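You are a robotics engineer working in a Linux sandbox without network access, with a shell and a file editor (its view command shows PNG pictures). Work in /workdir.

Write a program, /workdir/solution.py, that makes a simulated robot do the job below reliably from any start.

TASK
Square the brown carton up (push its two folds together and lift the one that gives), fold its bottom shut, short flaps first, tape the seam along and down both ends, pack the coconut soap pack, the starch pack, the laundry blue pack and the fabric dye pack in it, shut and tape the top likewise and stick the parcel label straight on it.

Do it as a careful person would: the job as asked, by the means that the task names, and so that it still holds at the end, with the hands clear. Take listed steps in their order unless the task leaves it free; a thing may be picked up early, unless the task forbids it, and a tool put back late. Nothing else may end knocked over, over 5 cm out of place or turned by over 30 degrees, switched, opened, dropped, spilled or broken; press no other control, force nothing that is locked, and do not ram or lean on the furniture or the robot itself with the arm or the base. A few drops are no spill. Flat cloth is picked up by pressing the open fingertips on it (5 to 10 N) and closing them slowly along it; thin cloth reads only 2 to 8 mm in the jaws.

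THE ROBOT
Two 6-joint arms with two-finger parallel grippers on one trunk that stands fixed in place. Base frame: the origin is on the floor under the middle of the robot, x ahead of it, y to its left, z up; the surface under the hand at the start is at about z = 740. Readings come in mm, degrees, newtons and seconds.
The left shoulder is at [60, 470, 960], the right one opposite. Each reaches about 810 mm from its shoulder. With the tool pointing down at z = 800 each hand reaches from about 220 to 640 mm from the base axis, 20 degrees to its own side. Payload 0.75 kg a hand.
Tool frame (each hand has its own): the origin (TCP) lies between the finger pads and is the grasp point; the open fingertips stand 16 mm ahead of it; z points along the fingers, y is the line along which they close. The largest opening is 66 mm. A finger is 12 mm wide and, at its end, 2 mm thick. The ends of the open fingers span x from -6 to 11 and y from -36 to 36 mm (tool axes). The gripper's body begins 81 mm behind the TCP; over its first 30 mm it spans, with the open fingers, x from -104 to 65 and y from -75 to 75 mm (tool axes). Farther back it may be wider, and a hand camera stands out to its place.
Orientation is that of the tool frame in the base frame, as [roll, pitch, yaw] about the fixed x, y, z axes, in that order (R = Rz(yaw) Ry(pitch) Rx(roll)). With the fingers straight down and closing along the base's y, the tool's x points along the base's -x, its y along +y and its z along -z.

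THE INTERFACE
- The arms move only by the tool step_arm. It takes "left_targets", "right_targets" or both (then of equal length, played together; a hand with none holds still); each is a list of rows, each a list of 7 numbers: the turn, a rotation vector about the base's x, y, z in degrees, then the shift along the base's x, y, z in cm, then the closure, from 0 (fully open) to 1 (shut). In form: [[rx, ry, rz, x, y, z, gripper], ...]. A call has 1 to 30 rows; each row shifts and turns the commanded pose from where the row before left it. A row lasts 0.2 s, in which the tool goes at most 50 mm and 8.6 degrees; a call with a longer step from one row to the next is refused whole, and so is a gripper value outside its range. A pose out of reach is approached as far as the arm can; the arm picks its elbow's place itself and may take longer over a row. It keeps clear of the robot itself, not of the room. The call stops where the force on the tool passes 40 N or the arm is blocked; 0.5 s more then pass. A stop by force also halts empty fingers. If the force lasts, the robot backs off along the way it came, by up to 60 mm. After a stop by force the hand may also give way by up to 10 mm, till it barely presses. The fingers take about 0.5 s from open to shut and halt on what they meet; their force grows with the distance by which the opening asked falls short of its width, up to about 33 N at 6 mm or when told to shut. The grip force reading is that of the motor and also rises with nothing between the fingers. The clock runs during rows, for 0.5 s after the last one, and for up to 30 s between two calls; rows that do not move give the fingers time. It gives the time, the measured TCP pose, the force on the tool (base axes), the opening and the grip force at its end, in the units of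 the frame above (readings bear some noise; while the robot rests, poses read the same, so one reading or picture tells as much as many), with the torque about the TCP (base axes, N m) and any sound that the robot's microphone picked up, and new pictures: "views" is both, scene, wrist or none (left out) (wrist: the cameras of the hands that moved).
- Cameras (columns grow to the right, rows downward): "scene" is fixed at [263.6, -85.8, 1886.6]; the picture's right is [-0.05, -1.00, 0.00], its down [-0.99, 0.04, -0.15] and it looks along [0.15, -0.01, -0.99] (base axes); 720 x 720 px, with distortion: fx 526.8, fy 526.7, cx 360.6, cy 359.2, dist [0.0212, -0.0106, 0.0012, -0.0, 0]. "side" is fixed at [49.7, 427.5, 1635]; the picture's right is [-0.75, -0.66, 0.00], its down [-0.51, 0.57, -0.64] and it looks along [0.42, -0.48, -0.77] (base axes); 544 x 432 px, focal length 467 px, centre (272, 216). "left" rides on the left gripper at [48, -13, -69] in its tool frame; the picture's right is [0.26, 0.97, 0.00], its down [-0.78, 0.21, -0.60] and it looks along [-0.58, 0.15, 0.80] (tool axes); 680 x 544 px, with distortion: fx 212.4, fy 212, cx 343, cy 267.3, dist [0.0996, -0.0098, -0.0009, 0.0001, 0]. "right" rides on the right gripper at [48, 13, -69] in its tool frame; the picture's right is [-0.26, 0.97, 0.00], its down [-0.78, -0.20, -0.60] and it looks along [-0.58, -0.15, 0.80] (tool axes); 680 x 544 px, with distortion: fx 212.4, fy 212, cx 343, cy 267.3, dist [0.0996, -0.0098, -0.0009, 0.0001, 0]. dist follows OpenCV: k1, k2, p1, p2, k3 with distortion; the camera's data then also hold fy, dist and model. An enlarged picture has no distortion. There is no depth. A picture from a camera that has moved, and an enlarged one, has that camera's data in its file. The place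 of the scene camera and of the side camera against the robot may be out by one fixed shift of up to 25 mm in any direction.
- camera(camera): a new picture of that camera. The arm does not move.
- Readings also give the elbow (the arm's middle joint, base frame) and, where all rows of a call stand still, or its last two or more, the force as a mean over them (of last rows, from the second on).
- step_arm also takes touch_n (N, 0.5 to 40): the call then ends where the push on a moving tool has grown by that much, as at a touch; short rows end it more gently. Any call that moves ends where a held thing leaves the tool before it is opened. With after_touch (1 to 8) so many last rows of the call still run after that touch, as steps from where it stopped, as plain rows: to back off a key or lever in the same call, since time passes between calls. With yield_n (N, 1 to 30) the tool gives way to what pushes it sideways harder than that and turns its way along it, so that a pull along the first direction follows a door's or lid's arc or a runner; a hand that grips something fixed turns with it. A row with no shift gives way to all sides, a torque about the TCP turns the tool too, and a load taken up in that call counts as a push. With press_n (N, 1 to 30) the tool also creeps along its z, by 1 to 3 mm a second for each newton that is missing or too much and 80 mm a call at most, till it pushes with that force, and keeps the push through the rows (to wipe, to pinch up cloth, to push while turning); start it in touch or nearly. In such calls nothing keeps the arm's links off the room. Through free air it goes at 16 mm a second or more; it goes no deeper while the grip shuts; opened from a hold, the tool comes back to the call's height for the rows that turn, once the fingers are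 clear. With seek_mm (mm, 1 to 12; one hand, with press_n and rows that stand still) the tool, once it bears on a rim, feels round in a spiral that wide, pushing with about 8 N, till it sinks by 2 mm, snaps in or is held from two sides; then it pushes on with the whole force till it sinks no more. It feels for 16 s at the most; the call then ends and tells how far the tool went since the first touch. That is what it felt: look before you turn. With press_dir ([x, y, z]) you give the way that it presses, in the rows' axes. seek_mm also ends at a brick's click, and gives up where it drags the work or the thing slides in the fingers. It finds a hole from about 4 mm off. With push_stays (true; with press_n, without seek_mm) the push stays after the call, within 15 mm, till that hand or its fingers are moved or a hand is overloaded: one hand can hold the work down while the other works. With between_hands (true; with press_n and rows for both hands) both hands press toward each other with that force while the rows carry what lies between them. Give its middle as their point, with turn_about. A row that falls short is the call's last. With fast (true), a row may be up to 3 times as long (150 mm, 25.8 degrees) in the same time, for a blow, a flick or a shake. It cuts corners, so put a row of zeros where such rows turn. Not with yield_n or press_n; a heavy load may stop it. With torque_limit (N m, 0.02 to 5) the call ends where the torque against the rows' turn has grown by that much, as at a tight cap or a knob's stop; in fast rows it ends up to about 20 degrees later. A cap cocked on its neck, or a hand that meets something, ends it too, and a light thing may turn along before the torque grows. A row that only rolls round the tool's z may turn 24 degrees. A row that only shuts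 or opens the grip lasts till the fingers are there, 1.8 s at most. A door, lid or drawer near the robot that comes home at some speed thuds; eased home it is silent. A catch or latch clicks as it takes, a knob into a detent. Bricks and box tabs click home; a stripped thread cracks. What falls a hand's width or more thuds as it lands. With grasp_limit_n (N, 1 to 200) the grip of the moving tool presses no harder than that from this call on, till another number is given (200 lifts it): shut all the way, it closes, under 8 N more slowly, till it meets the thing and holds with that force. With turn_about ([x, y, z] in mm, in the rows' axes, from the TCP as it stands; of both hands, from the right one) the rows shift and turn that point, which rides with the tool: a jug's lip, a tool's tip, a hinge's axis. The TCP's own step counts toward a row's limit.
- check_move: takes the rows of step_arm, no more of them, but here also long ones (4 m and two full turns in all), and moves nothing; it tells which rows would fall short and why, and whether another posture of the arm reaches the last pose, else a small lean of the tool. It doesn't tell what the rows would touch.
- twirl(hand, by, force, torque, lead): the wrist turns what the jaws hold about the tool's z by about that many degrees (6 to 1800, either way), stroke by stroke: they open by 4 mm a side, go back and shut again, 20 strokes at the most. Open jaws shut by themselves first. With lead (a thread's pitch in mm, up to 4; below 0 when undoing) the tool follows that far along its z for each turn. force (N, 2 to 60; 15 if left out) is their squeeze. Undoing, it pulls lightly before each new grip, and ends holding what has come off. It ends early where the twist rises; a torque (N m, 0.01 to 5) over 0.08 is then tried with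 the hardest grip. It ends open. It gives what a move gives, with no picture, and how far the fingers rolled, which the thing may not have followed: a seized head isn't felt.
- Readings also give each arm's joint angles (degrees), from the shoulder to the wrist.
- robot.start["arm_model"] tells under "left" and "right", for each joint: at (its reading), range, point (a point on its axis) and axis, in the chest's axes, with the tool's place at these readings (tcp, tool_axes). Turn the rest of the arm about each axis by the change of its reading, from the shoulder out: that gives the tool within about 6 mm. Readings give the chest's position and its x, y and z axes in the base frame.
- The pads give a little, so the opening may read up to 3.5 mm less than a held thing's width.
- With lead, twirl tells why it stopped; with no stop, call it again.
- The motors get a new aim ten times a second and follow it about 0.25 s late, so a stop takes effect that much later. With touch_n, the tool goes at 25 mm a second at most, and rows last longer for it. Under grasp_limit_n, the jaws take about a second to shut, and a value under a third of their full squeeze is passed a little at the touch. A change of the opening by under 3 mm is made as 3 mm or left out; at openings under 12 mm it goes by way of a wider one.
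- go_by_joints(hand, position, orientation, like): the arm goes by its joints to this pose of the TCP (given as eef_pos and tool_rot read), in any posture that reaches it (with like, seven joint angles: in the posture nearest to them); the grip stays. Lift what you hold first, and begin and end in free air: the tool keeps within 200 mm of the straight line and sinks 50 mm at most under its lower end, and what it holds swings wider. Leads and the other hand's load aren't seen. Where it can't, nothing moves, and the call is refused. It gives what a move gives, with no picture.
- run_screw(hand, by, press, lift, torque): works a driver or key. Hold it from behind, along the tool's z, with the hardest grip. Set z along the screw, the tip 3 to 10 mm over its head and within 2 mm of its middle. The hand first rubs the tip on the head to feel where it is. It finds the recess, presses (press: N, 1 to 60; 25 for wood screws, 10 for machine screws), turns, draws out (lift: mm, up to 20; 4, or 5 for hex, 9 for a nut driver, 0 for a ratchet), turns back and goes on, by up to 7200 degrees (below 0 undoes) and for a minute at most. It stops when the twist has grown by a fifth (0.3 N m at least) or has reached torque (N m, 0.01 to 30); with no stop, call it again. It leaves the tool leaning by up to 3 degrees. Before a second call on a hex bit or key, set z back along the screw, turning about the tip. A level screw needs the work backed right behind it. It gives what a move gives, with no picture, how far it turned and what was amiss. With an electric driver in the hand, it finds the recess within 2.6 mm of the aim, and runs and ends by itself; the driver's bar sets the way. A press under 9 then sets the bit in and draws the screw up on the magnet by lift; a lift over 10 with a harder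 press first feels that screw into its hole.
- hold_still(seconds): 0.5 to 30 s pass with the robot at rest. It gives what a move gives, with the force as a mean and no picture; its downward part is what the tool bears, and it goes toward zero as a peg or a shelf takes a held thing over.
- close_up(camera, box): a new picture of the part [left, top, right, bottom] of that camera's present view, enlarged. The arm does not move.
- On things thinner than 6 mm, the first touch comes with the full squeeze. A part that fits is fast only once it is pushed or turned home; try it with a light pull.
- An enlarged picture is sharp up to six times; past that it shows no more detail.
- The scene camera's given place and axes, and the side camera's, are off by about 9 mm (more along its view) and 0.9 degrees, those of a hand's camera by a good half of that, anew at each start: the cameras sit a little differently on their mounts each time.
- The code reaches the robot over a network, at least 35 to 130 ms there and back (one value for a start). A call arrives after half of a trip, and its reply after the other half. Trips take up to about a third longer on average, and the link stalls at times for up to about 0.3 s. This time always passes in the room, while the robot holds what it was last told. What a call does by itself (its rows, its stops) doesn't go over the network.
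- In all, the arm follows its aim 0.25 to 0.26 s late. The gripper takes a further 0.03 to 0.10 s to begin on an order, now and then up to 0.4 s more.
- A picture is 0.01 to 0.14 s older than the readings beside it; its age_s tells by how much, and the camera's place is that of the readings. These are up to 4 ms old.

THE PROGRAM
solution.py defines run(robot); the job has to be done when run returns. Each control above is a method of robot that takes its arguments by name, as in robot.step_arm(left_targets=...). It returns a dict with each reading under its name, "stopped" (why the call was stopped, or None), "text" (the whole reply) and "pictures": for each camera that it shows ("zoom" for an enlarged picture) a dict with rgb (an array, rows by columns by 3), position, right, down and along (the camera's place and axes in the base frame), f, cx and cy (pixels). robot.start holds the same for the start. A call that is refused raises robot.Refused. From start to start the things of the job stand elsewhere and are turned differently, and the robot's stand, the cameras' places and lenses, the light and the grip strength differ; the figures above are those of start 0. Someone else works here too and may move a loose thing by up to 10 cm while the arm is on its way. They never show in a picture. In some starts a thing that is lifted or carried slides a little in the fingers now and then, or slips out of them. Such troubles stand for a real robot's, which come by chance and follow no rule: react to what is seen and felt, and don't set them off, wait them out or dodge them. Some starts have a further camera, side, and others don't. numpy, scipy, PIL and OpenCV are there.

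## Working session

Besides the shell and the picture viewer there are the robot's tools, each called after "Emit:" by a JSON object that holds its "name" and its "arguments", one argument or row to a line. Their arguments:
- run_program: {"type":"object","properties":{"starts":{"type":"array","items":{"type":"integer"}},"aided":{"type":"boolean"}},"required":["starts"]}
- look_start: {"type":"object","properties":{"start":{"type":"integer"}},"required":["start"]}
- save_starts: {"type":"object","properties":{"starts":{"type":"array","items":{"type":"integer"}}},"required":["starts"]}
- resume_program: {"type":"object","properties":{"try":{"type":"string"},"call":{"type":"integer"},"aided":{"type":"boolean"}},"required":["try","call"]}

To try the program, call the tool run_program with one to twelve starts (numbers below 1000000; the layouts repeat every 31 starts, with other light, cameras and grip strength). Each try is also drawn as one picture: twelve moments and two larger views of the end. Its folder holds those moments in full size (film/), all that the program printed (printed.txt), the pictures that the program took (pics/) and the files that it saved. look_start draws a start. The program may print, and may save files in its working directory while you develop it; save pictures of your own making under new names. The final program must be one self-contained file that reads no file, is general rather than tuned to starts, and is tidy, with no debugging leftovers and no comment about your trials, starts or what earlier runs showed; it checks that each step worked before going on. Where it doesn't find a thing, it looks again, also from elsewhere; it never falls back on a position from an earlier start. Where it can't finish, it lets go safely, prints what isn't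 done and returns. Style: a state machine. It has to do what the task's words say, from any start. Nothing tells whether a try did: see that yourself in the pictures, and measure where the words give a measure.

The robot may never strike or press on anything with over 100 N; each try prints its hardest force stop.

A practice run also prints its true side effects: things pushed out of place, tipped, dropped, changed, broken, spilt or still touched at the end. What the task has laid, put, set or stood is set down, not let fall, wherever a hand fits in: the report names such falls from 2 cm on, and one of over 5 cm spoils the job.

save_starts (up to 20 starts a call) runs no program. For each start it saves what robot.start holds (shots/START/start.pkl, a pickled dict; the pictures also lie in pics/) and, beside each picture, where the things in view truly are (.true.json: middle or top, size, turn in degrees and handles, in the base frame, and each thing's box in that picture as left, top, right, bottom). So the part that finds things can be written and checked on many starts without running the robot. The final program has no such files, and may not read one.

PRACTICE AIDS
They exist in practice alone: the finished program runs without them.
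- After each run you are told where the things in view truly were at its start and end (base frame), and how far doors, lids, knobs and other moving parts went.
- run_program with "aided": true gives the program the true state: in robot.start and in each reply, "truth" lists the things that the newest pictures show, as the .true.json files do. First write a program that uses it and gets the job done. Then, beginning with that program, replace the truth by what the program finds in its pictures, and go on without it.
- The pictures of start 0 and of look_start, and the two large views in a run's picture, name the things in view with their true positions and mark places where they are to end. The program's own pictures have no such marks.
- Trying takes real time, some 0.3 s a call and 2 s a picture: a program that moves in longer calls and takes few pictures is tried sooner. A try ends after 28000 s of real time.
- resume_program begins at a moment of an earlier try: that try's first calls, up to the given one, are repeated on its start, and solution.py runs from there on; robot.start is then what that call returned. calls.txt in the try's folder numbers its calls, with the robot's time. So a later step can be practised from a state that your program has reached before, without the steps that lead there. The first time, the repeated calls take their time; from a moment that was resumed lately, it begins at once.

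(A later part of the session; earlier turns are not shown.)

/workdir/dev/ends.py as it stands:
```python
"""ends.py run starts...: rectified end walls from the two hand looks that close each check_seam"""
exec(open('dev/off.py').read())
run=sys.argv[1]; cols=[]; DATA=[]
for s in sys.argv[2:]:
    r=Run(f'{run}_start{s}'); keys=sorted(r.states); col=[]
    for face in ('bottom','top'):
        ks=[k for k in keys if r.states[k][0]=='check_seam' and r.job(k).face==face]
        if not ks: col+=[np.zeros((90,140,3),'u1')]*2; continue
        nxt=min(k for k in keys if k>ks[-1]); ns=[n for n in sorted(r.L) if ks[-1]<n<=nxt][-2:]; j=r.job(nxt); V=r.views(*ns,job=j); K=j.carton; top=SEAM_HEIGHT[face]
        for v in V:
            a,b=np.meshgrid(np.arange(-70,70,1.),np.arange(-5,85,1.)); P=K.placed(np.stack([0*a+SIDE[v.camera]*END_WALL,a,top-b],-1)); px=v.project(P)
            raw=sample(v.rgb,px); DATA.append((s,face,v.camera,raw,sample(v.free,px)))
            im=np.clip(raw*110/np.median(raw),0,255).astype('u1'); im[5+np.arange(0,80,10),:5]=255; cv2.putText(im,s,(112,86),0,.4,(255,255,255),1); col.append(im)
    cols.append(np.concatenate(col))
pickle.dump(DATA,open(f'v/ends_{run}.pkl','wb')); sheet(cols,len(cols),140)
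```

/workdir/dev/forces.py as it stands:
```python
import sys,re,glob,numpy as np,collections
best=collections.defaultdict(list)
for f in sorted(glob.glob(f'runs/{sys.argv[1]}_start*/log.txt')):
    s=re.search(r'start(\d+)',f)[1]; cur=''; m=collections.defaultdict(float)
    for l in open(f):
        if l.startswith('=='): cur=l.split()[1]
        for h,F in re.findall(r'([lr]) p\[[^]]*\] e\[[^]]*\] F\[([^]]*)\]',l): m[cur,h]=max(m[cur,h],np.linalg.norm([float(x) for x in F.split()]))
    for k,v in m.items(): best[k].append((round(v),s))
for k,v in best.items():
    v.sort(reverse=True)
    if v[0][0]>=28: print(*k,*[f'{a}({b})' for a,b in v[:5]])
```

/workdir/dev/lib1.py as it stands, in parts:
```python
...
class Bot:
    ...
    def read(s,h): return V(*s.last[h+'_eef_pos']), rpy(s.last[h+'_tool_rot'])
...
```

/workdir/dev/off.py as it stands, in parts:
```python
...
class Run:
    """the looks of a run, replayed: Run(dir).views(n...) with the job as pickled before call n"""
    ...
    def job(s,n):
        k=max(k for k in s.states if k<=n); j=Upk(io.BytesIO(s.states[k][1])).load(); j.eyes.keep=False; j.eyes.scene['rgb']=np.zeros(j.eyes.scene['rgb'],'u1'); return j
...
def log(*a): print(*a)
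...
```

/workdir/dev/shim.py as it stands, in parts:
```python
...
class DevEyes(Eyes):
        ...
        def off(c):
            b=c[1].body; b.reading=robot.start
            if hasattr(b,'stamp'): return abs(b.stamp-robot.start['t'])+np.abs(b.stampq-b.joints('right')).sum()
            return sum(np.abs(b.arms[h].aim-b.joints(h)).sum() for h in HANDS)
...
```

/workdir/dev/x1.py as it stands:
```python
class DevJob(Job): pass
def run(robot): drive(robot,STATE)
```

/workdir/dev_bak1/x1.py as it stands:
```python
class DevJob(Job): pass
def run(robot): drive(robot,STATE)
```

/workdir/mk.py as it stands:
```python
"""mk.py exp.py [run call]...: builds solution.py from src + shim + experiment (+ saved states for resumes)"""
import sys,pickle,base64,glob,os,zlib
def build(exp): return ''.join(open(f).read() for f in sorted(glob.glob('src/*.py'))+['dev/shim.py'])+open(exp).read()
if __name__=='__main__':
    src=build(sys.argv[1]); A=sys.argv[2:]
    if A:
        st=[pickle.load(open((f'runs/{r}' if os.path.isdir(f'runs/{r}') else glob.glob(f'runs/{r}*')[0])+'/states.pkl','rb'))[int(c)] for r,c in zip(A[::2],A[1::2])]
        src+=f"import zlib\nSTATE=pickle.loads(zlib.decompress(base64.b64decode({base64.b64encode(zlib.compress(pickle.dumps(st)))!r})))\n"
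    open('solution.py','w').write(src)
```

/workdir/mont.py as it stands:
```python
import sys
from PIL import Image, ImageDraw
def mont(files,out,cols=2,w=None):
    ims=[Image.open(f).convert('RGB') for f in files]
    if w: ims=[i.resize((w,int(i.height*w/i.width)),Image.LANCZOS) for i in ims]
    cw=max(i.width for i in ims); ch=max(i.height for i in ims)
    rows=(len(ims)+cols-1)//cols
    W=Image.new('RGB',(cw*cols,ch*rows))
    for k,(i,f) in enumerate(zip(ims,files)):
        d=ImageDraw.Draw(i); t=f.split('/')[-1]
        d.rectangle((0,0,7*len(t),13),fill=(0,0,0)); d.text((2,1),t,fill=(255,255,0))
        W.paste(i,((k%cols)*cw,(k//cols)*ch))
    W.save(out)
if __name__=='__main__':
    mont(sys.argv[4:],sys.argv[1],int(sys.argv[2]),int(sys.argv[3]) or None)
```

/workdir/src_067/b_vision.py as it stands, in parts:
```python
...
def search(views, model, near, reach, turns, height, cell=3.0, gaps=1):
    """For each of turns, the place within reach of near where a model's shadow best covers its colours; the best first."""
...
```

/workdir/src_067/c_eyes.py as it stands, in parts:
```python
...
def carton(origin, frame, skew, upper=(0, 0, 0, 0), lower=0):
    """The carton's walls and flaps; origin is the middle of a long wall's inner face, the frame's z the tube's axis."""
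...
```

```bash
cd /workdir && ls runs/069_start73/ | tr '\n' ' ' | cut -c1-900; ls runs/069_start73/film; grep -l "" runs/06[145]_start*/log.txt | tr '\n' ' ' | sed 's/runs\///g; s/\/log.txt//g; s/_start/:/g'; python3 - <<'E'
exec(open('dev/off.py').read())
for k in (63,99,128):
    r=Run('069_start73'); F=r.job(k).folds; print(F.near,F.back,F.rest,F.floor)
E
```

```text
L004_scene.png L005_scene.png L007_left.png L009_left.png L011_left.png L013_left.png L015_left.png L017_left.png L019_left.png L021_left.png L023_scene.png L026_right.png L028_right.png L030_right.png L032_right.png L034_right.png L036_right.png L038_right.png L040_right.png L042_scene.png L044_scene.png L045_left.png L046_scene.png L047_left.png L049_scene.png L050_left.png L051_scene.png L052_left.png L055_scene.png L056_right.png L058_scene.png L059_right.png L061_scene.png L062_left.png L063_right.png L065_scene.png L066_left.png L067_right.png L068_scene.png L086_scene.png L087_left.png L088_right.png L090_scene.png L091_left.png L092_right.png L094_scene.png L095_right.png L097_scene.png L098_left.png L099_right.png L101_scene.png L102_left.png L103_right.png L104_scene.png L115_scene.png L116_left.png L117_right.png L119_scene.png L120_left.png L121_right.png L123_scene.png L124_
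00_0s.png
01_19s.png
02_41s.png
03_71s.png
04_94s.png
05_116s.png
06_143s.png
07_172s.png
08_203s.png
09_259s.png
10_310s.png
11_357s.png
061:0 061:1 061:11 061:17 061:2 061:3 061:4 061:5 061:6 061:7 061:8 061:9 064:40 064:43 064:44 064:45 064:47 064:49 064:50 064:51 064:52 064:53 064:56 064:57 065:39 065:40 065:50 065:51 065:54 065:55 065:56 065:57 065:58 065:59 065:60 065:61 -35 10 2.0 0.0
-35 10 4.148124607604132 3.1294834977004484
-35 10 4.148124607604132 3.1294834977004484
```

View /workdir/runs/069_start73/film.png

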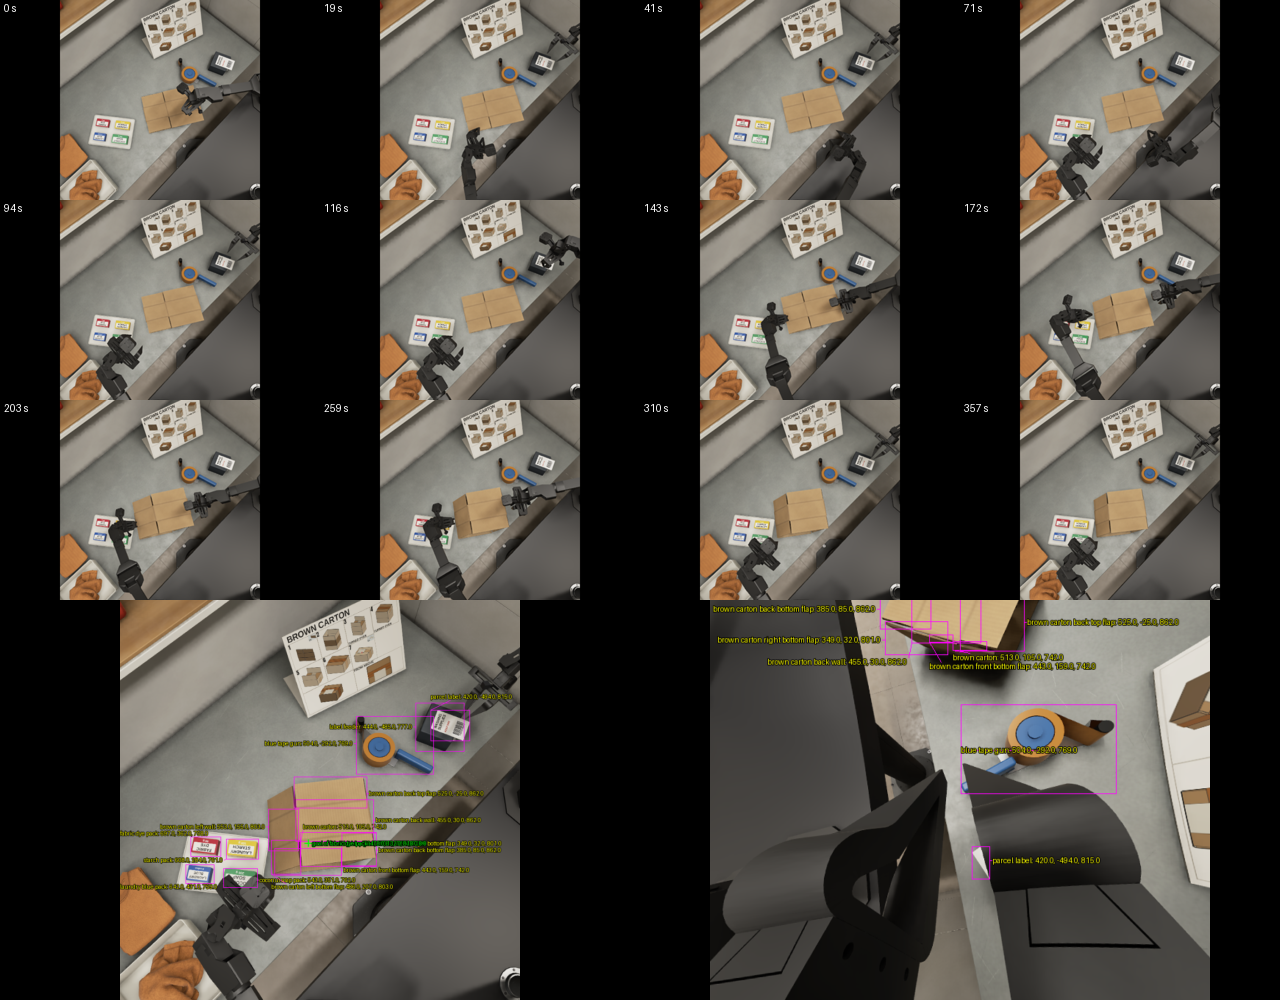

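```bash
cd /workdir && for s in 069_start77 069_start89 069_start90 061_start11; do echo $s; awk '/^== square/{c=1} /^== stand_up/{c=0} c' runs/$s/log.txt | grep "^#\|see" | tail -11 | cut -c1-120; done; grep -l "\-121 \[" runs/06*/log.txt
```

```text
069_start77
#73 l p[407 101 743] e[1 1 0] F[-4 22 11] g0 r p[412 -266 749] e[2 -11 -2] F[-12 -26 6] g13
#74 r p[411 -264 769] e[2 -15 -4] F[-1 -23 -6] g14
#75 l p[408 100 743] e[2 0 0] F[-6 11 8] g0 r p[413 -240 832] e[4 -10 -1] F[0 -6 -6] g13
#76 l p[408 101 742] e[1 0 -1] F[-1 5 9] g0 r p[415 -178 883] e[6 -6 6] F[-10 -11 8] g13
#77 l p[405 116 799] e[-1 2 -3] F[8 -6 -8] g0 r p[412 -94 895] e[4 1 10] F[-7 -8 8] g13
#78 l p[412 44 795] e[5 7 -6] F[-6 14 6] g0 r p[412 -173 896] e[3 -1 10] F[8 2 8] g14
#79 l p[407 178 962] e[1 1 0] F[0 -2 -6] g0 r p[412 -136 891] e[4 8 16] F[-8 -3 13] g13
#80 r p[411 -82 841] e[3 0 8] F[-8 -11 10] g13
#82 r p[408 -204 884] e[-1 0 -2] F[12 6 -3] g13
#83 r p[409 -305 957] e[-1 -1 -1] F[1 1 -7] g13
 see#87 carton [447 -62] -91 [88] s0.96 d0.2 err [-0.2 0.1] 0.0 | bW91 lW89 rW89
069_start89
#74 l p[466 205 741] e[0 1 0] F[-12 21 13] g0 r p[473 -160 748] e[4 -9 0] F[-8 -24 6] g13
#75 r p[472 -158 766] e[4 -12 -4] F[-1 -19 -7] g13
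#76 l p[468 204 741] e[2 0 0] F[-7 7 5] g0 r p[473 -136 829] e[5 -9 -2] F[5 -2 -4] g13
#77 l p[469 204 741] e[2 0 0] F[-5 4 6] g0 r p[473 -73 880] e[5 -4 4] F[-14 -15 4] g13
#78 l p[465 220 798] e[-1 1 -2] F[10 -3 -9] g0 r p[471 10 894] e[4 1 10] F[-15 -17 3] g13
#79 l p[470 108 799] e[4 7 -1] F[-10 12 6] g0 r p[473 -110 895] e[5 -2 11] F[13 6 6] g13
#80 l p[466 243 959] e[0 1 0] F[0 -1 -7] g0 r p[472 -72 891] e[4 7 18] F[-8 -7 9] g12
#81 r p[475 -14 853] e[8 3 21] F[-8 -12 14] g13
#83 r p[468 -139 882] e[0 0 -3] F[14 10 -2] g13
#84 r p[469 -238 956] e[1 1 0] F[-1 0 -8] g13
 see#88 carton [499 -35] -88 [90] s0.96 d0.2 err [0.5 0.7] -0.4 | lW90 rW90
069_start90
#74 l p[462 190 742] e[2 1 1] F[-8 20 5] g0 r p[393 -171 748] e[-1 -10 -3] F[-16 -28 8] g13
#75 r p[394 -168 765] e[-1 -12 -7] F[-6 -22 -8] g13
#76 l p[463 190 742] e[3 2 1] F[-3 8 1] g0 r p[402 -145 829] e[4 -8 -3] F[-1 -6 -6] g13
#77 l p[465 193 742] e[5 4 1] F[-5 8 0] g0 r p[413 -83 880] e[4 -3 3] F[-12 -14 4] g13
#78 l p[463 203 798] e[1 1 -1] F[8 -2 -7] g0 r p[426 -3 894] e[2 1 9] F[-12 -15 4] g13
#79 l p[448 102 796] e[7 9 -3] F[-9 13 4] g0 r p[408 -114 895] e[5 -1 11] F[10 5 6] g13
#80 l p[468 231 959] e[1 0 0] F[-2 0 -7] g0 r p[414 -80 892] e[6 5 18] F[-7 -7 11] g13
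#81 r p[423 -24 839] e[3 0 7] F[-12 -14 6] g13
#83 r p[398 -144 885] e[1 -1 -1] F[12 10 -1] g13
#84 r p[379 -244 956] e[1 -2 0] F[0 1 -8] g13
 see#88 carton [427 -4] -101 [89] s0.95 d0.2 err [-0. -0.9] 0.1 | bW92 lW88 rW88
061_start11
#72 l p[528 157 741] e[9 12 -1] F[15 3 0] g0 r p[337 -156 751] e[-3 -3 -2] F[-14 -20 3] g14
#73 r p[339 -152 772] e[-3 -4 -3] F[-8 -12 -9] g14
#74 l p[532 164 742] e[11 14 0] F[3 7 0] g0 r p[350 -139 829] e[-2 -7 -4] F[-7 -10 -7] g14
#75 l p[531 159 745] e[9 7 3] F[-12 8 0] g0 r p[379 -86 878] e[-2 -3 -3] F[-11 -13 -1] g14
#76 l p[534 166 801] e[4 2 1] F[-20 7 4] g0 r p[423 -14 897] e[1 1 7] F[-11 -14 4] g14
#77 l p[490 91 796] e[10 9 -4] F[22 -4 0] g0 r p[375 -98 897] e[3 -1 6] F[7 7 4] g14
#78 l p[554 200 963] e[2 -1 3] F[-26 5 -4] g0 r p[392 -68 894] e[4 3 10] F[-6 -10 7] g14
#79 r p[420 -18 843] e[-1 -1 3] F[-10 -13 6] g14
#81 r p[356 -124 891] e[-1 0 1] F[8 11 -2] g14
#82 r p[306 -211 959] e[1 -1 0] F[0 1 -8] g14
 see#86 carton [464 -19] -121 [89] s0.89 d0.2 err [0.9 -0.7] -0.1 | bW92 lW88 rW88
runs/061_start11/log.txt
runs/069_start73/log.txt
```

```bash
cd /workdir && python3 - <<'E'
exec(open('dev/off.py').read())
import glob
for d in sorted(glob.glob('runs/069_start*')):
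    s=d.split('start')[1]; L=open(d+'/log.txt').read().split('\n'); r=Run(d[5:])
    for k in sorted(r.states):
        if r.states[k][0]=='tape_far_end':
            j=r.job(k); ns=[n for n in sorted(r.L) if k<n<k+6 and r.L[n][1]=='right']
            if not ns: continue
            rd=r.L[ns[0]][3]; q=np.array(rd['right_joint angles'])[[0,1,3,4,5,6]]
            i=[i for i,l in enumerate(L) if l.startswith(f'== tape_far_end @{k} ')][0]
            F=[re.search(r'F(\[.*?\])',l)[1] for l in L[i+1:i+16] if l.startswith('#') and 'F[' in l][:3]
            ih=[l.split(']')[1].split()[0] for l in L[i:i+6] if 'inhand' in l][:1]
            print(s,j.face[0],j.carton.centre[:2].round().astype(int),round(j.carton.heading),ih,q.round().astype(int),*F)
E
```

```text
39 b [382 -38] -34 ['47.0'] [100  48  49 -71  86  29] [5 -26 -6] [2 -22 -4] [-4 5 0]
39 t [376  -8] -32 ['46.7'] [100  60  41 -71  84  31] [5 -29 -3]
39 t [377 -10] -32 ['46.7'] [100  58  45 -71  83  34] [5 -28 -2] [-1 -1 -7] [1 -1 -7]
65 b [382 -36] -32 ['47.4'] [100  46  54 -71  85  28] [4 -18 -6] [-1 -4 -2] [-5 4 0]
65 t [377  -8] -32 ['47.6'] [100  57  47 -70  83  30] [4 -23 -2] [0 -18 -1] [-5 2 -1]
70 b [384 -43] -31 ['44.6'] [101  44  58 -71  83  33] [5 -22 -6] [2 -20 -4] [-4 5 1]
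70 b [385 -39] -31 ['18.2'] [102  26  94 -92  63  58] [4 -12 -2] [2 -12 -2] [-1 3 2]
70 b [391 -43] -30 ['47.6'] [100  41  65 -71  81  34] [5 -21 -4] [-2 -13 -4] [-8 6 1]
70 t [376 -14] -35 ['47.1'] [100  64  32 -71  86  28] [6 -31 -3]
71 b [374 -32] -32 ['40.3'] [102  39  69 -79  73  35] [4 -18 -3] [-1 -10 -4] [-5 6 0]
71 t [376 -17] -28 ['37.4'] [102  43  77 -84  68  46] [4 -15 -1] [0 -11 -1] [-3 -8 1]
72 b [379 -36] -34 ['44.2'] [101  44  57 -73  80  34] [3 -16 -4] [0 -10 -4] [-4 2 2]
72 t [371 -20] -30 ['39.3'] [102  44  74 -80  70  51] [3 -16 -2] [0 -8 -1] [-3 -3 1]
77 b [378 -37] -33 ['41.9'] [100  42  65 -76  75  33] [4 -19 -4] [0 -16 -3] [-5 0 0]
77 t [373  -9] -29 ['38.6'] [101  47  69 -81  69  44] [4 -18 -1] [0 -12 -2] [-1 -13 1]
79 b [381 -37] -31 ['39.6'] [101  37  73 -80  70  37] [5 -18 -3] [0 -13 -4] [-6 7 1]
79 t [374 -14] -31 ['39.9'] [102  48  67 -81  70  42] [5 -19 -2] [1 -16 -1] [-2 -10 2]
88 b [373 -43] -33 ['43.6'] [102  43  61 -76  81  34] [6 -22 -5] [-1 -7 -3] [-6 7 1]
88 t [372 -16] -30 ['52.7'] [104  55  50 -72  85  33] [7 -25 -3] [0 -21 -3] [-8 8 1]
89 b [374 -44] -33 ['42.5'] [102  40  67 -77  79  35] [5 -18 -4] [0 -15 -5] [-5 5 1]
89 t [379 -13] -30 ['42.0'] [102  50  62 -79  76  39] [4 -19 -2] [0 -16 0] [-4 4 0]
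90 b [376 -40] -35 ['40.6'] [101  42  64 -81  79  36] [5 -21 -4] [-1 -12 -3] [-6 8 1]
90 t [370 -19] -28 ['40.3'] [104  44  76 -86  74  49] [4 -18 -2] [0 -14 -2] [-1 -7 0]
91 b [378 -32] -33 ['40.6'] [104  40  68 -86  71  41] [5 -18 -4] [-1 -9 -2] [-6 4 1]
91 t [375 -12] -32 ['38.1'] [104  50  63 -87  70  45] [6 -19 0] [2 -16 -1] [-1 -13 1]
```

```bash
cd /workdir && awk '/^== fetch_gun/{c++} c==1' runs/069_start70/log.txt | grep -v "see#\|conf#" | sed "s/ NOTE#[0-9]* {'heard': //" | cut -c1-125 | tail -62 | head -52 | awk '{printf "%s | ", $0} NR%2==0{print ""}'; echo; awk '/^== fetch_gun/{c++} c==2' runs/069_start70/log.txt | head -16 | cut -c1-150
```

```text
#177 r p[461 -90 934] e[-1 1 -7] F[21 13 5] g22 | 'rip, rip'} | 
#178 r p[441 -77 930] e[7 -4 -1] F[12 8 15] g22 | == shift_hold @178 t340 | 
#179 l p[390 -45 938] e[2 1 -3] F[0 -1 -6] g33 | #180 l p[375 33 943] e[4 0 -1] F[-9 8 -1] g0 | 
#182 l p[374 34 923] e[2 1 1] F[-5 4 28] g0 | == tape_seam @182 t348 | 
'rip, rip, rip'} | #183 r p[317 4 930] e[13 -2 -1] F[-1 -13 6] g22 | 
'rip'} | #185 r p[300 13 930] e[12 -3 -1] F[-1 -11 4] g22 | 
== tape_far_end @185 t354 | #186 r p[263 30 893] e[-2 1 -3] F[5 -22 -6] g22 | 
 G true [-137. -13. -23.] 64 arm [-141. -0. -26.] 63 K [-4. 0.] 0 g 21.9 side -1 tip 0.0 |  inhand#188 None true [-21.6 -2.9 -38.9] 44.6 side 0.9 | 
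#189 r p[286 17 911] e[-2 1 -6] F[2 -20 -4] g24 |  G true [-126. -35. -29.] 63 arm [-114. 0. -8.] 71 K [-4. 0.] 0 g 23.6 side -7 tip 0.0 | 
#191 r p[286 16 891] e[-2 1 -2] F[-4 5 1] g24 |  G true [-127. -39. -51.] 63 arm [-114. -0. -28.] 71 K [-4. 0.] 0 g 23.7 side -8 tip 0.0 | 
#193 r p[263 31 888] e[-2 2 -8] F[0 0 -12] g24 |  G true [-156. -37. -51.] 56 arm [-142. 1. -31.] 64 K [-4. 0.] 0 g 23.6 side -8 tip 0.0 | 
 inhand#195 None true [-24. -6.7 -35.4] 37.5 side 8.7 | #196 r p[289 18 920] e[-3 5 -7] F[-3 2 -1] g24 | 
 G true [-127. -43. -26.] 64 arm [-113. 2. 1.] 73 K [-4. 0.] 0 g 23.8 side -10 tip 0.0 | #198 r p[288 15 898] e[-3 2 -3] F[-4 6 1] g24 | 
 G true [-127. -50. -49.] 65 arm [-112. 0. -21.] 74 K [-3. 1.] 0 g 24.0 side -11 tip 0.0 | #200 r p[263 31 889] e[-2 1 -7] F[0 0 -12] g24 | 
 G true [-159. -49. -50.] 56 arm [-142. -0. -30.] 64 K [-3. 1.] 0 g 23.6 side -11 tip 0.0 |  inhand#202 None true [-27.1 -8.7 -34.6] 34.4 side 9.8 | 
#203 r p[291 16 925] e[-3 4 -6] F[-3 4 0] g24 |  G true [-126. -54. -24.] 64 arm [-109. 2. 6.] 75 K [-3. 1.] 0 g 24.3 side -13 tip 0.0 | 
#205 r p[291 14 903] e[-3 2 -4] F[-6 5 1] g24 |  G true [-126. -63. -47.] 65 arm [-109. 1. -16.] 76 K [-3. 1.] 0 g 24.4 side -15 tip 0.0 | 
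== cut_tape @206 t383 | #207 r p[298 11 896] e[-2 3 -9] F[-8 25 -8] g25 | 
'snap'} | #208 r p[301 9 894] e[-3 3 -8] F[-8 24 -4] g25 | 
== clear_seam @208 t386 | #209 r p[260 32 961] e[1 -1 -8] F[1 1 -10] g22 | 
#210 l p[375 35 951] e[4 2 -1] F[3 -1 -6] g0 | #211 l p[354 79 1010] e[2 0 -2] F[10 -9 0] g0 | 
#213 r p[515 -124 952] e[-1 -1 -2] F[-18 -10 -15] g22 | == lay_gun_down @213 t397 | 
#215 r p[439 -311 853] e[2 0 1] F[2 1 4] g22 | #216 r p[395 -313 744] e[1 0 0] F[3 0 8] g22 | 
#217 grip r 0.25 -> 49.0 F0.0 1.3s | #218 r p[395 -312 865] e[1 1 -2] F[-1 -1 -8] g50 | 
== tidy_gun @218 t411 | #224 r p[415 -309 748] e[2 4 1] F[4 4 7] g49 | 
#228 grip r 0.52 -> 31.0 F0.1 1.2s | #229 grip r 1.00 -> 22.1 F26.6 1.1s | 

== fetch_gun @252 t463
#253 grip r 0.25 -> 49.8 F0.2 2.4s
 see#256 tape gu [336 -323] -0 s0.94 d0.2 err [2.7 -0.4] 0.2
 conf#258 tape gu [336 -321] 0 s1.00 d0.2 err [2. 1.5] 0.5
 NOTE#259 {'stopped': 'stopped in row 9 (right hand): the force on the tool passed its limit at 40 N (the readings are from after the stop); the comma
#259
TROUBLE fetch_gun stopped in row 9 (right hand): the force on the tool passed its limit at 40 N (the readings are from after the stop); the commanded 
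 T bB91 fB90 lB101 rB96 rW91 ('c', [345, -103, 866], -31.0, 90) ('gun', [426, -302, 769], 0.0, 0)
== recover:fetch_gun @260 t480
#261 r p[389 -316 1019] e[3 1 9] F[1 1 -8] g50
== tidy_gun @261 t484
 see#265 tape gu [336 -323] 0 s0.91 d0.2 err [2.5 -0.3] 0.4
== check_seam @265 t491
 see#270 carton [385 -39] -31 [92 87 90 86 90] s0.96 d0.2 err [-0.1 -0.3] 0.5 | bB91 bW89 fB90 lB101 lW91 rB96 rW91
```

```bash
cd /workdir && python3 dev/ends.py 069 39 65 70 71 72 77 79 88 89 90 91 && cp v/a.png v/b.png; python3 dev/forces.py 069; grep -h " roll " runs/069_start*/log.txt | awk '{printf "%s/%s ", $2,$NF} NR%6==0{print ""}' | head -14
```

```text
square l 35(39) 28(72) 28(65) 27(91) 27(89)
square r 36(73) 33(90) 33(39) 32(71) 29(91)
fold_short_flaps r 28(79) 28(70) 27(91) 27(90) 27(89)
fold_long_flaps l 35(90) 33(71) 32(77) 31(88) 31(39)
fold_long_flaps r 32(91) 32(90) 32(88) 30(79) 29(39)
fetch_gun r 28(90) 25(89) 20(91) 20(39) 18(72)
hold_flaps l 34(71) 33(90) 32(79) 32(77) 31(70)
shift_hold l 30(79) 29(89) 29(70) 28(71) 26(88)
tape_far_end r 32(70) 30(39) 26(88) 23(65) 22(90)
cut_tape r 32(88) 28(39) 27(90) 27(70) 27(65)
lay_gun_down r 33(70) 25(88) 18(77) 17(89) 16(79)
turn_over l 28(77) 26(91) 25(90) 25(79) 24(88)
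180/-179 180/-179 18/162 1/178 180/-180 180/-179 
19/162 1/178 180/-180 180/-179 1/179 1/178 
180/180 180/180 2/179 1/179 180/-179 180/-179 
18/162 1/179 180/-180 180/-179 18/162 0/179 
180/-179 180/-180 18/162 1/178 180/-179 180/-179 
19/161 1/178 180/-180 -180/-179 18/162 1/178 
180/180 -180/180 19/161 2/178 -180/180 180/-180 
19/161 1/178 
```

View /workdir/v/b.png

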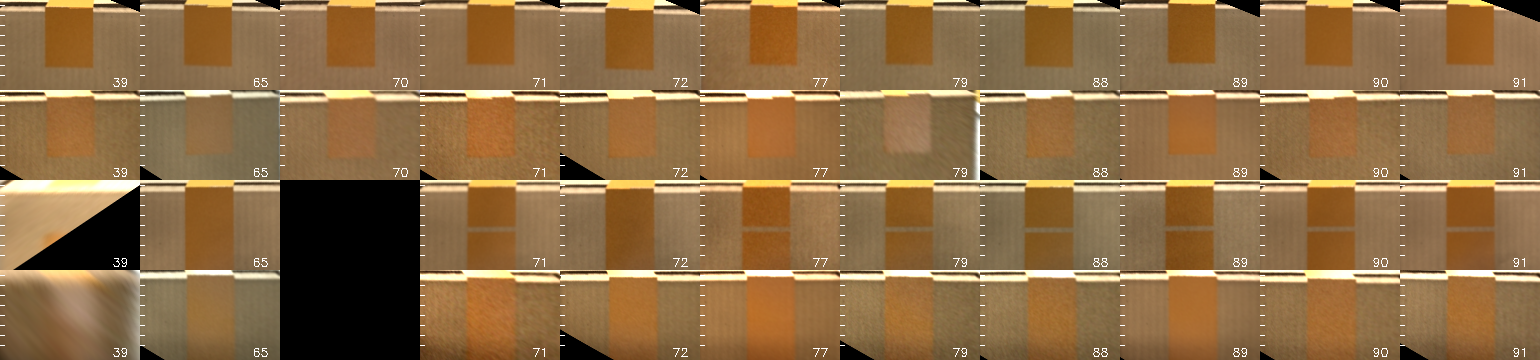

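```bash
cd /workdir && grep -h inhand runs/069_start70/log.txt | head -6 | cut -c1-110; echo; cat runs/069_start*/log.txt | grep inhand | python3 -c "
import sys,re,numpy as np
E=[];N=0
for l in sys.stdin:
    m=re.search(r'\] ([-\d.]+) side ([-\d.]+) true \[.*\] ([-\d.]+) side',l)
    if m: E.append(float(m[1])-float(m[3]))
    else: N+=1
print(len(E),N,np.percentile(E,[0,5,25,50,75,95,100]).round(1))"; python3 mont.py v/a.png 3 420 runs/069_start70/L169_right.png runs/069_start70/L188_right.png runs/069_start39/L188_right.png 2>&1 | tail -1; ls runs/069_start70/L1[678]*right.png runs/069_start39/L18*right.png
```

```text
 inhand#160 [-24.1 0. -46.1] 45.7 side 0.3 true [-27.9 -2.5 -44.2] 45.6 side 0.5
 inhand#170 [-20.8 -0.4 -47. ] 48.7 side 0.5 true [-25. 3.6 -45. ] 47.9 side 0.3
 inhand#174 [-16.4 -0.7 -41.6] 48.9 side 0.7 true [-20.2 4.1 -38.6] 47.8 side 0.1
 inhand#188 None true [-21.6 -2.9 -38.9] 44.6 side 0.9
 inhand#195 None true [-24. -6.7 -35.4] 37.5 side 8.7
 inhand#202 None true [-27.1 -8.7 -34.6] 34.4 side 9.8

100 10 [-14.1  -0.1   0.6   1.    1.3   2.4   3.6]
FileNotFoundError: [Errno 2] No such file or directory: 'runs/069_start70/L169_right.png'
runs/069_start39/L188_right.png
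runs/069_start70/L160_right.png
runs/069_start70/L170_right.png
runs/069_start70/L174_right.png
runs/069_start70/L188_right.png
```

```bash
cd /workdir && python3 mont.py v/a.png 3 450 runs/069_start70/L174_right.png runs/069_start70/L188_right.png runs/069_start39/L188_right.png; grep "inhand.*None" runs/069_start*/log.txt | cut -c10-90; for s in 39 65 71 72 77 79 88 89 90 91; do echo $s $(grep inhand runs/069_start$s/log.txt | sed 's/.*true \[.*\] //; s/ side.*//'); done
```

```text
start70/log.txt: inhand#188 None true [-21.6 -2.9 -38.9] 44.6 side 0.9
start70/log.txt: inhand#195 None true [-24. -6.7 -35.4] 37.5 side 8.7
start70/log.txt: inhand#202 None true [-27.1 -8.7 -34.6] 34.4 side 9.8
start70/log.txt: inhand#329 None true [-57. -2.2 -3.3] 24.5 side 0.6
start71/log.txt: inhand#433 None true [-36.9 -4.7 -37. ] 34.2 side 5.7
start71/log.txt: inhand#440 None true [-36.6 -6.7 -35.1] 32.5 side 8.0
start88/log.txt: inhand#458 None true [-15.6 -5.5 -24.8] 49.2 side 6.6
start88/log.txt: inhand#465 None true [-15.7 -6. -24.1] 48.6 side 7.8
start89/log.txt: inhand#455 None true [-26.3 -7.6 -39.7] 35.6 side 7.5
start89/log.txt: inhand#462 None true [-29.5 -10.4 -40.3] 33.7 side 10.1
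39 48.5 47.7 47.6 45.4 49.2 48.9 48.7 45.6 48.1 47.8 48.1 45.5
65 47.7 47.5 47.3 45.3 47.7 47.6 47.8 45.6
71 38.9 39.3 38.4 39.2 38.2 37.9 38.4 37.1 34.2 32.5
72 40.2 44.0 44.6 43.0 38.5 39.8 39.9 37.8
77 38.9 37.7 38.2 39.8 37.7 37.2 37.6 36.2
79 38.1 37.9 38.3 37.1 37.2 37.2 37.4 36.3
88 39.9 44.6 44.7 42.4 50.0 53.6 53.6 51.4 49.2 48.6
89 39.6 41.7 41.2 40.0 38.2 39.1 41.9 39.4 35.6 33.7
90 37.9 38.5 38.3 37.3 39.3 39.6 39.7 38.2
91 36.1 37.3 36.7 39.3 37.0 38.1 37.5 36.1
```

View /workdir/v/a.png

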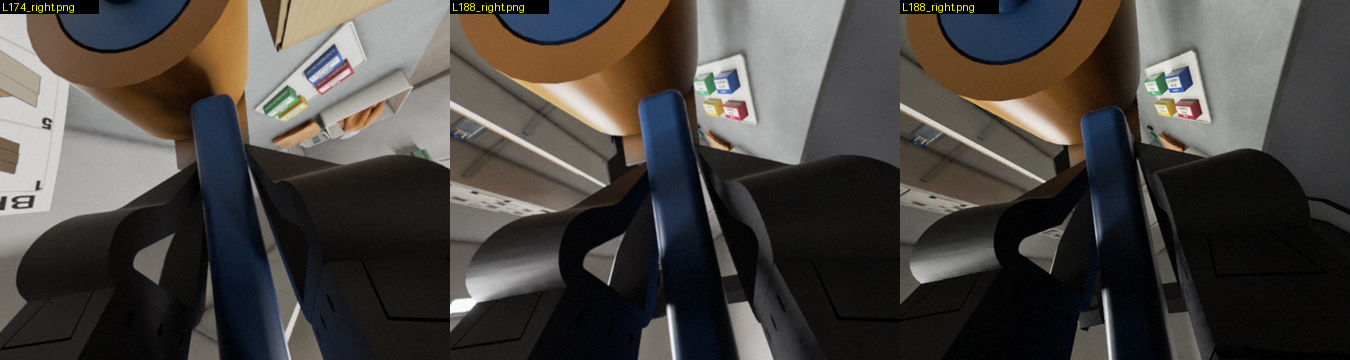

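```bash
cd /workdir && cat dev/dry.py | cut -c1-220; cat dev/off.py | cut -c1-200
```

```text
"""dry run of all motions for all layouts: reach, joint margins, arm-arm clearance, hand-carton clearance"""
import sys; sys.path.insert(0,'.')
import mk
exec(mk.build(sys.argv[1])); DRY=True; DRYLOG=[]
def segd(a,b,c,d):
    t=np.linspace(0,1,9)[:,None]; P=a+(b-a)*t; Q=c+(d-c)*t; return np.linalg.norm(P[:,None]-Q[None],axis=2).min()
def caps(b,h,q):
    a=b.arms[h]; e,w,R,_=links(h,q); p=w+R[:,2]*HAND; T=lambda *v:p+R@vec(*v)
    C=[(T(0,0,10),T(0,0,-40),10),(T(0,-25,-70),T(0,25,-70),22),(T(0,-58,-100),T(0,58,-100),19),(T(0,0,-110),w,35),(T(-88,0,-115),T(-50,0,-130),22),(T(50,0,-80),T(50,0,-85),17),(w,e,30)]
    if a.weight>4:
        G=R@b.job.gun_axes; g=lambda *v:p+G@(vec(*v)-GUN_GRIP); C+=[(g(-50,0,0),g(65,0,0),20),(g(137,27,0),g(137,27,0),58),(g(235,-33,-15),g(235,-33,15),13)]
    return C
def pts(b,h):
    a=b.arms[h]; p,R=forward(h,a.aim); o=(1-a.grip)*33; P=[]
    if b.held and h=='left': o=b.held[1]/2
    for s in (0,.25,.5,.75): P+=[(x,y*(o+2+37*s),16-97*s) for x in (-6-24*s,11+24*s) for y in (1,-1)]
    P+=[(x,y,z) for x in (-25,0,25) for y in (-75,-40,0,40,75) for z in (-81,-111)]+[(x,y,z) for x,z in ((65,-69),(65,-94),(-101,-96),(-75,-108),(-104,-130),(-90,-150)) for y in (-25,0,25)]+[(x,y,z) for x in (-35,35) for
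    P=p+np.array(P)@R.T
    if a.weight>4:
        G=R@b.job.gun_axes; P=np.r_[P,[p+G@(vec(x+r*cos(k),y+r*sin(k),z)-GUN_GRIP) for x,y,r in ((137,27,53),(235,-33,12),(-55,0,11)) for k in range(0,360,45) for z in (-27,27)]]
    if b.held and h=='left':
        (l,w,t),B=b.held[0],b.held[2]; P=np.r_[P,[p+R[:,2]*16+R@B@vec(x*l/2,y*w/2,z) for x in (-1,0,1) for y in (-1,1) for z in (PACK_BITE,PACK_BITE-t)]]
    return P
def panels(face,short,long):
    top=SEAM_HEIGHT[face]; L=[]
    for s in (1,-1):
        L+=[(vec(s*111.7,-77,0),Y*154,Z*(top-7)),(vec(-112,s*76.7,0),X*224,Z*(top-3.5)),(vec(s*111.7,-73,top-7),Y*146,76*vec(-s*sin(short),0,cos(short))),(vec(-108,s*76.7,top-3.5),X*216,76*vec(0,-s*sin(long),cos(long)))]
    return L
def clear(P,K,pan):
    Q=np.stack([(P-K.centre)@K.u,(P-K.centre)@K.n,P[:,2]-TABLE],1); m=999
    for o,a,b in pan:
        d=Q-o; m=min(m,np.linalg.norm(d-np.clip(d@a/(a@a),0,1)[:,None]*a-np.clip(d@b/(b@b),0,1)[:,None]*b,axis=1).min()-1.7)
    return m
class DryBody(DevBody):
    held=None; pan=None; swinging=False
    def joints(s,h): return s.arms[h].aim
    def take_over(s,*a): pass
    def wait(s,t): s.t+=t
    def opening(s,h): return 22 if s.arms[h].weight else 0
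    def grip(s,h,c,**k):
        s.arms[h].grip=c; s.t+=1
        if s.cur.endswith('_pack'):
            size=PACKS[s.name][0]; R=s.aim(h)[1]; y=unit(R[:,1]); u=unit(np.cross(y,Z)); s.held=(size,size[1],R.T@np.stack([u,y,np.cross(u,y)],1)) if c==1 else None; return size[1]
        return {'stand_up':3,'fetch_gun':22,'make_room':22,'tidy_gun':22}.get(s.cur,50)
    def swing(s,*a,**k):
        s.swinging=True; Body_.swing(s,*a,**k); s.swinging=False
    def play(s,paths):
        N=len(next(iter(paths.values()))); s.t+=N*.2+.7; s.sounds+=['rip','snap'] if s.cur=='cut_tape' and s.moves>1 else ['rip']; st=s.stat.setdefault(s.cur+s.job.face[0].upper(),dict(reach=0,q3=0,marg=999,q5=99,gap=999
        for i in range(N):
            for h,P in paths.items():
                a=s.arms[h]; a.aim,a.grip,a.push=P[i]; q=a.aim
                st['reach']=max(st['reach'],np.linalg.norm(links(h,q)[1]-SHOULDER[h])); st['marg']=min(st['marg'],(q-LOWEST).min(),(HIGHEST-q).min()); st['q5']=min(st['q5'],q[4]); st['q3']=max(st['q3'],q[2])
                if s.pan and (s.swinging and not s.stale() or s.cur in('fetch_pack','stow_pack','fetch_gun','clear_seam','lay_gun_down')):
                    c=clear(pts(s,h),s.K,s.pan)
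                    if c<st['box']: st['box']=c; s.where[s.cur]=(h,s.K.local(s.aim(h)[0]).round(),getattr(s,'name',''))
            if 'label' in s.cur and 'right' in paths:
                P=pts(s,'right')[8:]; st['hand']=min(st.get('hand',999),Block(s.K,227,157,105.5).distance(P)); st['feed']=min(st.get('feed',999),s.job.feeder.distance(P)); st['tab']=min(st.get('tab',999),P[:,2].min()-TAB
            if i%3==0 or i==N-1:
                A,B=[caps(s,h,s.arms[h].aim) for h in HANDS]
                if len(paths)>1 or 'tape' in s.cur or s.cur in('round_edge','shift_hold') or 'label' in s.cur: st['gap']=min(st['gap'],min(segd(a,b,c,d)-r-r2 for a,b,r in A for c,d,r2 in B))
                st['low']=min(st['low'],*[p[2]-r-(TABLE if p[0]-r>175 else 834) for a,b,r in A[2:7]+B[2:7] for p in (a,b)])
    def mark(s,n): s.cur=n; s.moves=0
    def choose(s,options,plan,enough=6,obstacles=()):
        o=Body_.choose(s,options,plan,enough,obstacles)
        if not isinstance(o,Way): s.where['o_'+s.cur]=(o,round(s.ease(plan(o),obstacles)))
        return o
    def move(s,*a,**k): s.moves+=1; Body_.move(s,*a,**k)
    def stale(s):
        if s.moves>0 and s.cur in('fold_long_flaps','fold_short_flaps','spread_flaps'):
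            f=s.job.face; s.pan=panels(f,*{'fold_long_flaps':(88,53),'fold_short_flaps':(85,SPREAD[f]),'spread_flaps':(0,-38)}[s.cur])
        if s.moves>0 and s.cur=='turn_over': s.K=s.job.station; s.pan=panels('top',0,0)
        return False
S0=pickle.load(open('shots/0/start.pkl','rb'))
class DryEyes:
    def __init__(s,b,L):
        s.b=b; s.L=L; s.lenses={}
        for h in HANDS:
            R=Rotation.from_euler('xyz',S0[h+'_tool_rot'],degrees=True).as_matrix(); s.lenses[h]=R.T@(S0['pictures'][h]['position']-S0[h+'_eef_pos']),R.T@axes_of(S0['pictures'][h])
    def look(s,cams,*a): s.b.pics+=len(cams); return [namedtuple('V','camera evidence')(c,lambda *a:-np.ones(3)) for c in cams]
    def bare_seam(s,*a): return False
    def sight_flat(s,v,K): return namedtuple('E','view')(v)
    def calibrate(s,K,e): return K
    def taped(s,v,K,end,h): s.b.where[f'e{end}{h}']=K.local(s.b.aim(v.camera)[0]).round(); return True
    def refine(s,views,thing,place,shape,*a): return Sighting(thing,place,shape,.1,1)
    def gun_in_hand(s,hold): G=pitch(-TWIST)@hold[1] if s.b.cur=='fetch_gun' else hold[1]; return G@-GUN_GRIP,G
    def locate(s,views,things,near,reach,turns):
        b=s.b; t=things[0]; L=s.L; shape=np.array(t.usual)
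        if t.name=='carton':
            if len(shape)==1: P=Place(*L['c']) if shape[0]<5 else near.moved(-5)
            else:
                P=b.job.station.moved(turned=TURN if shape[1]>40 else 0); b.K=P; b.pan=panels(b.job.face,shape[2],shape[1])
        elif t.name=='tape gun': P=b.job.gun_aside if b.cur in('make_room','fetch_gun') else b.job.gun_rest() if b.cur=='tidy_gun' else Place(*L['gun']).moved(-93.7,-17.3)
        elif t.name=='label': P=near if b.cur in('lay_label','press_label') else Place(*L['lab'][:2],L['lab'][2]+90)
        else: b.name=t.name; P=Place(*L['packs'][t.name.split()[-2]])
        return Sighting(t,P,shape,.1,1)
FIRST='calibrate'; SHOW=None; TURN=4; TWIST=5
LAY=pickle.load(open('dev/layouts.pkl','rb')); USE=range(31)
if len(sys.argv)>2: exec(sys.argv[2])
ALL={}
for i in USE:
    L=LAY[i]; b=DryBody.__new__(DryBody); b.arms={h:Arm(h) for h in HANDS}; b.t=0; b.stat={}; b.where={}; b.sounds=[]; b.pics=0; e=DryEyes(b,L); GL['Body'],GL['Eyes']=lambda r:b,lambda x:e; job=b.job=DevJob(None); GL['Bo
    for h,a in b.arms.items(): a.aim=a.solve(vec(350,-450*SIDE[h],1080),leaning(Y))
    step=getattr(job,FIRST)
    try:
        while step: b.mark(step.__name__); b.cur=step.__name__; step=step()
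    except Trouble as e: print(i,b.cur,job.face,getattr(b,'name',''),e)
    if SHOW: print(i,eval(SHOW),end=' | ')
    for k,v in b.stat.items():
        A=ALL.setdefault(k,{})
        for n,x in v.items():
            if n not in A or (x>A[n][0] if n in('reach','q3') else x<A[n][0]): A[n]=(x,i,b.where.get(k[:-1]))
print('t',b.t,'pics',b.pics)
for k,v in ALL.items(): print(k,*[f'{n} {x:.0f}({i})' for n,(x,i,w) in v.items() if x<999],v['box'][2] if v['box'][0]<15 else '')
"""offline helpers"""
import sys; sys.path.insert(0,'.')
import mk; exec(mk.build('dev/x1.py'))
import json,glob,time
def T(t): return {x['name'].replace('brown carton','c').replace('blue tape ',''):x for x in t or []}
def shot(i):
    S=pickle.load(open(f'shots/{i}/start.pkl','rb')); t={}
    for f in glob.glob(f'shots/{i}/pics/*.true.json'): t.update(T(json.load(open(f))['things']))
    return S,t
def draw(view,parts=None,edges=(),k=1):
    im=np.clip(view.rgb*(150/view.grey),0,255); im=(im*(.55+.45*view.free[...,None])+(1-view.free[...,None])*[0,0,50]).astype('u1'); im=cv2.resize(im,None,fx=k,fy=k)
    P=lambda q:tuple(int(v) for v in np.clip((q+.5)*k,-9,9999))
    if parts:
        V=np.concatenate([p for _,p in parts])
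        for c in {c for c,_ in parts if c}:
            for q in view.project(between(V,*view.outline(parts,c,6))): cv2.circle(im,P(q),1,(255,0,0),-1)
    for e in edges:
        if e.view is view:
            for q in e.target: cv2.circle(im,P(q),1,(0,255,0),-1)
    return im
def sheet(ims,cols,w,f='v/a.png'):
    ims=[cv2.resize(m,(w,w*m.shape[0]//m.shape[1]),interpolation=cv2.INTER_AREA) for m in ims]; h=max(m.shape[0] for m in ims)
    o=np.zeros((h*-(-len(ims)//cols),w*cols,3),'u1')
    for i,m in enumerate(ims): o[i//cols*h:i//cols*h+len(m),i%cols*w:i%cols*w+w]=m
    Image.fromarray(o).save(f)
class Run:
    """the looks of a run, replayed: Run(dir).views(n...) with the job as pickled before call n"""
    def __init__(s,d):
        s.d=d if d.startswith('/') else f'runs/{d}'; s.L={}; s.states=pickle.load(open(s.d+'/states.pkl','rb'))
        with open(s.d+'/looks.pkl','rb') as f:
            while f.peek(1): x=pickle.load(f); s.L[x[0]]=x
    def job(s,n):
        k=max(k for k in s.states if k<=n); j=Upk(io.BytesIO(s.states[k][1])).load(); j.eyes.keep=False; j.eyes.scene['rgb']=np.zeros(j.eyes.scene['rgb'],'u1'); return j
    def views(s,*ns,job=None):
        j=s.j=job or s.job(ns[0]); V=[]
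        for n in ns:
            _,cam,pic,reading,truth=s.L[n]; j.body.reading=reading; j.body.truth=truth; j.body.n=n
            V.append(j.eyes.view(cam,dict(pic,rgb=np.array(Image.open(f'{s.d}/L{n:03d}_{cam}.png')))))
        return V
def log(*a): print(*a)
DevEyes.tell=lambda *a:0
```

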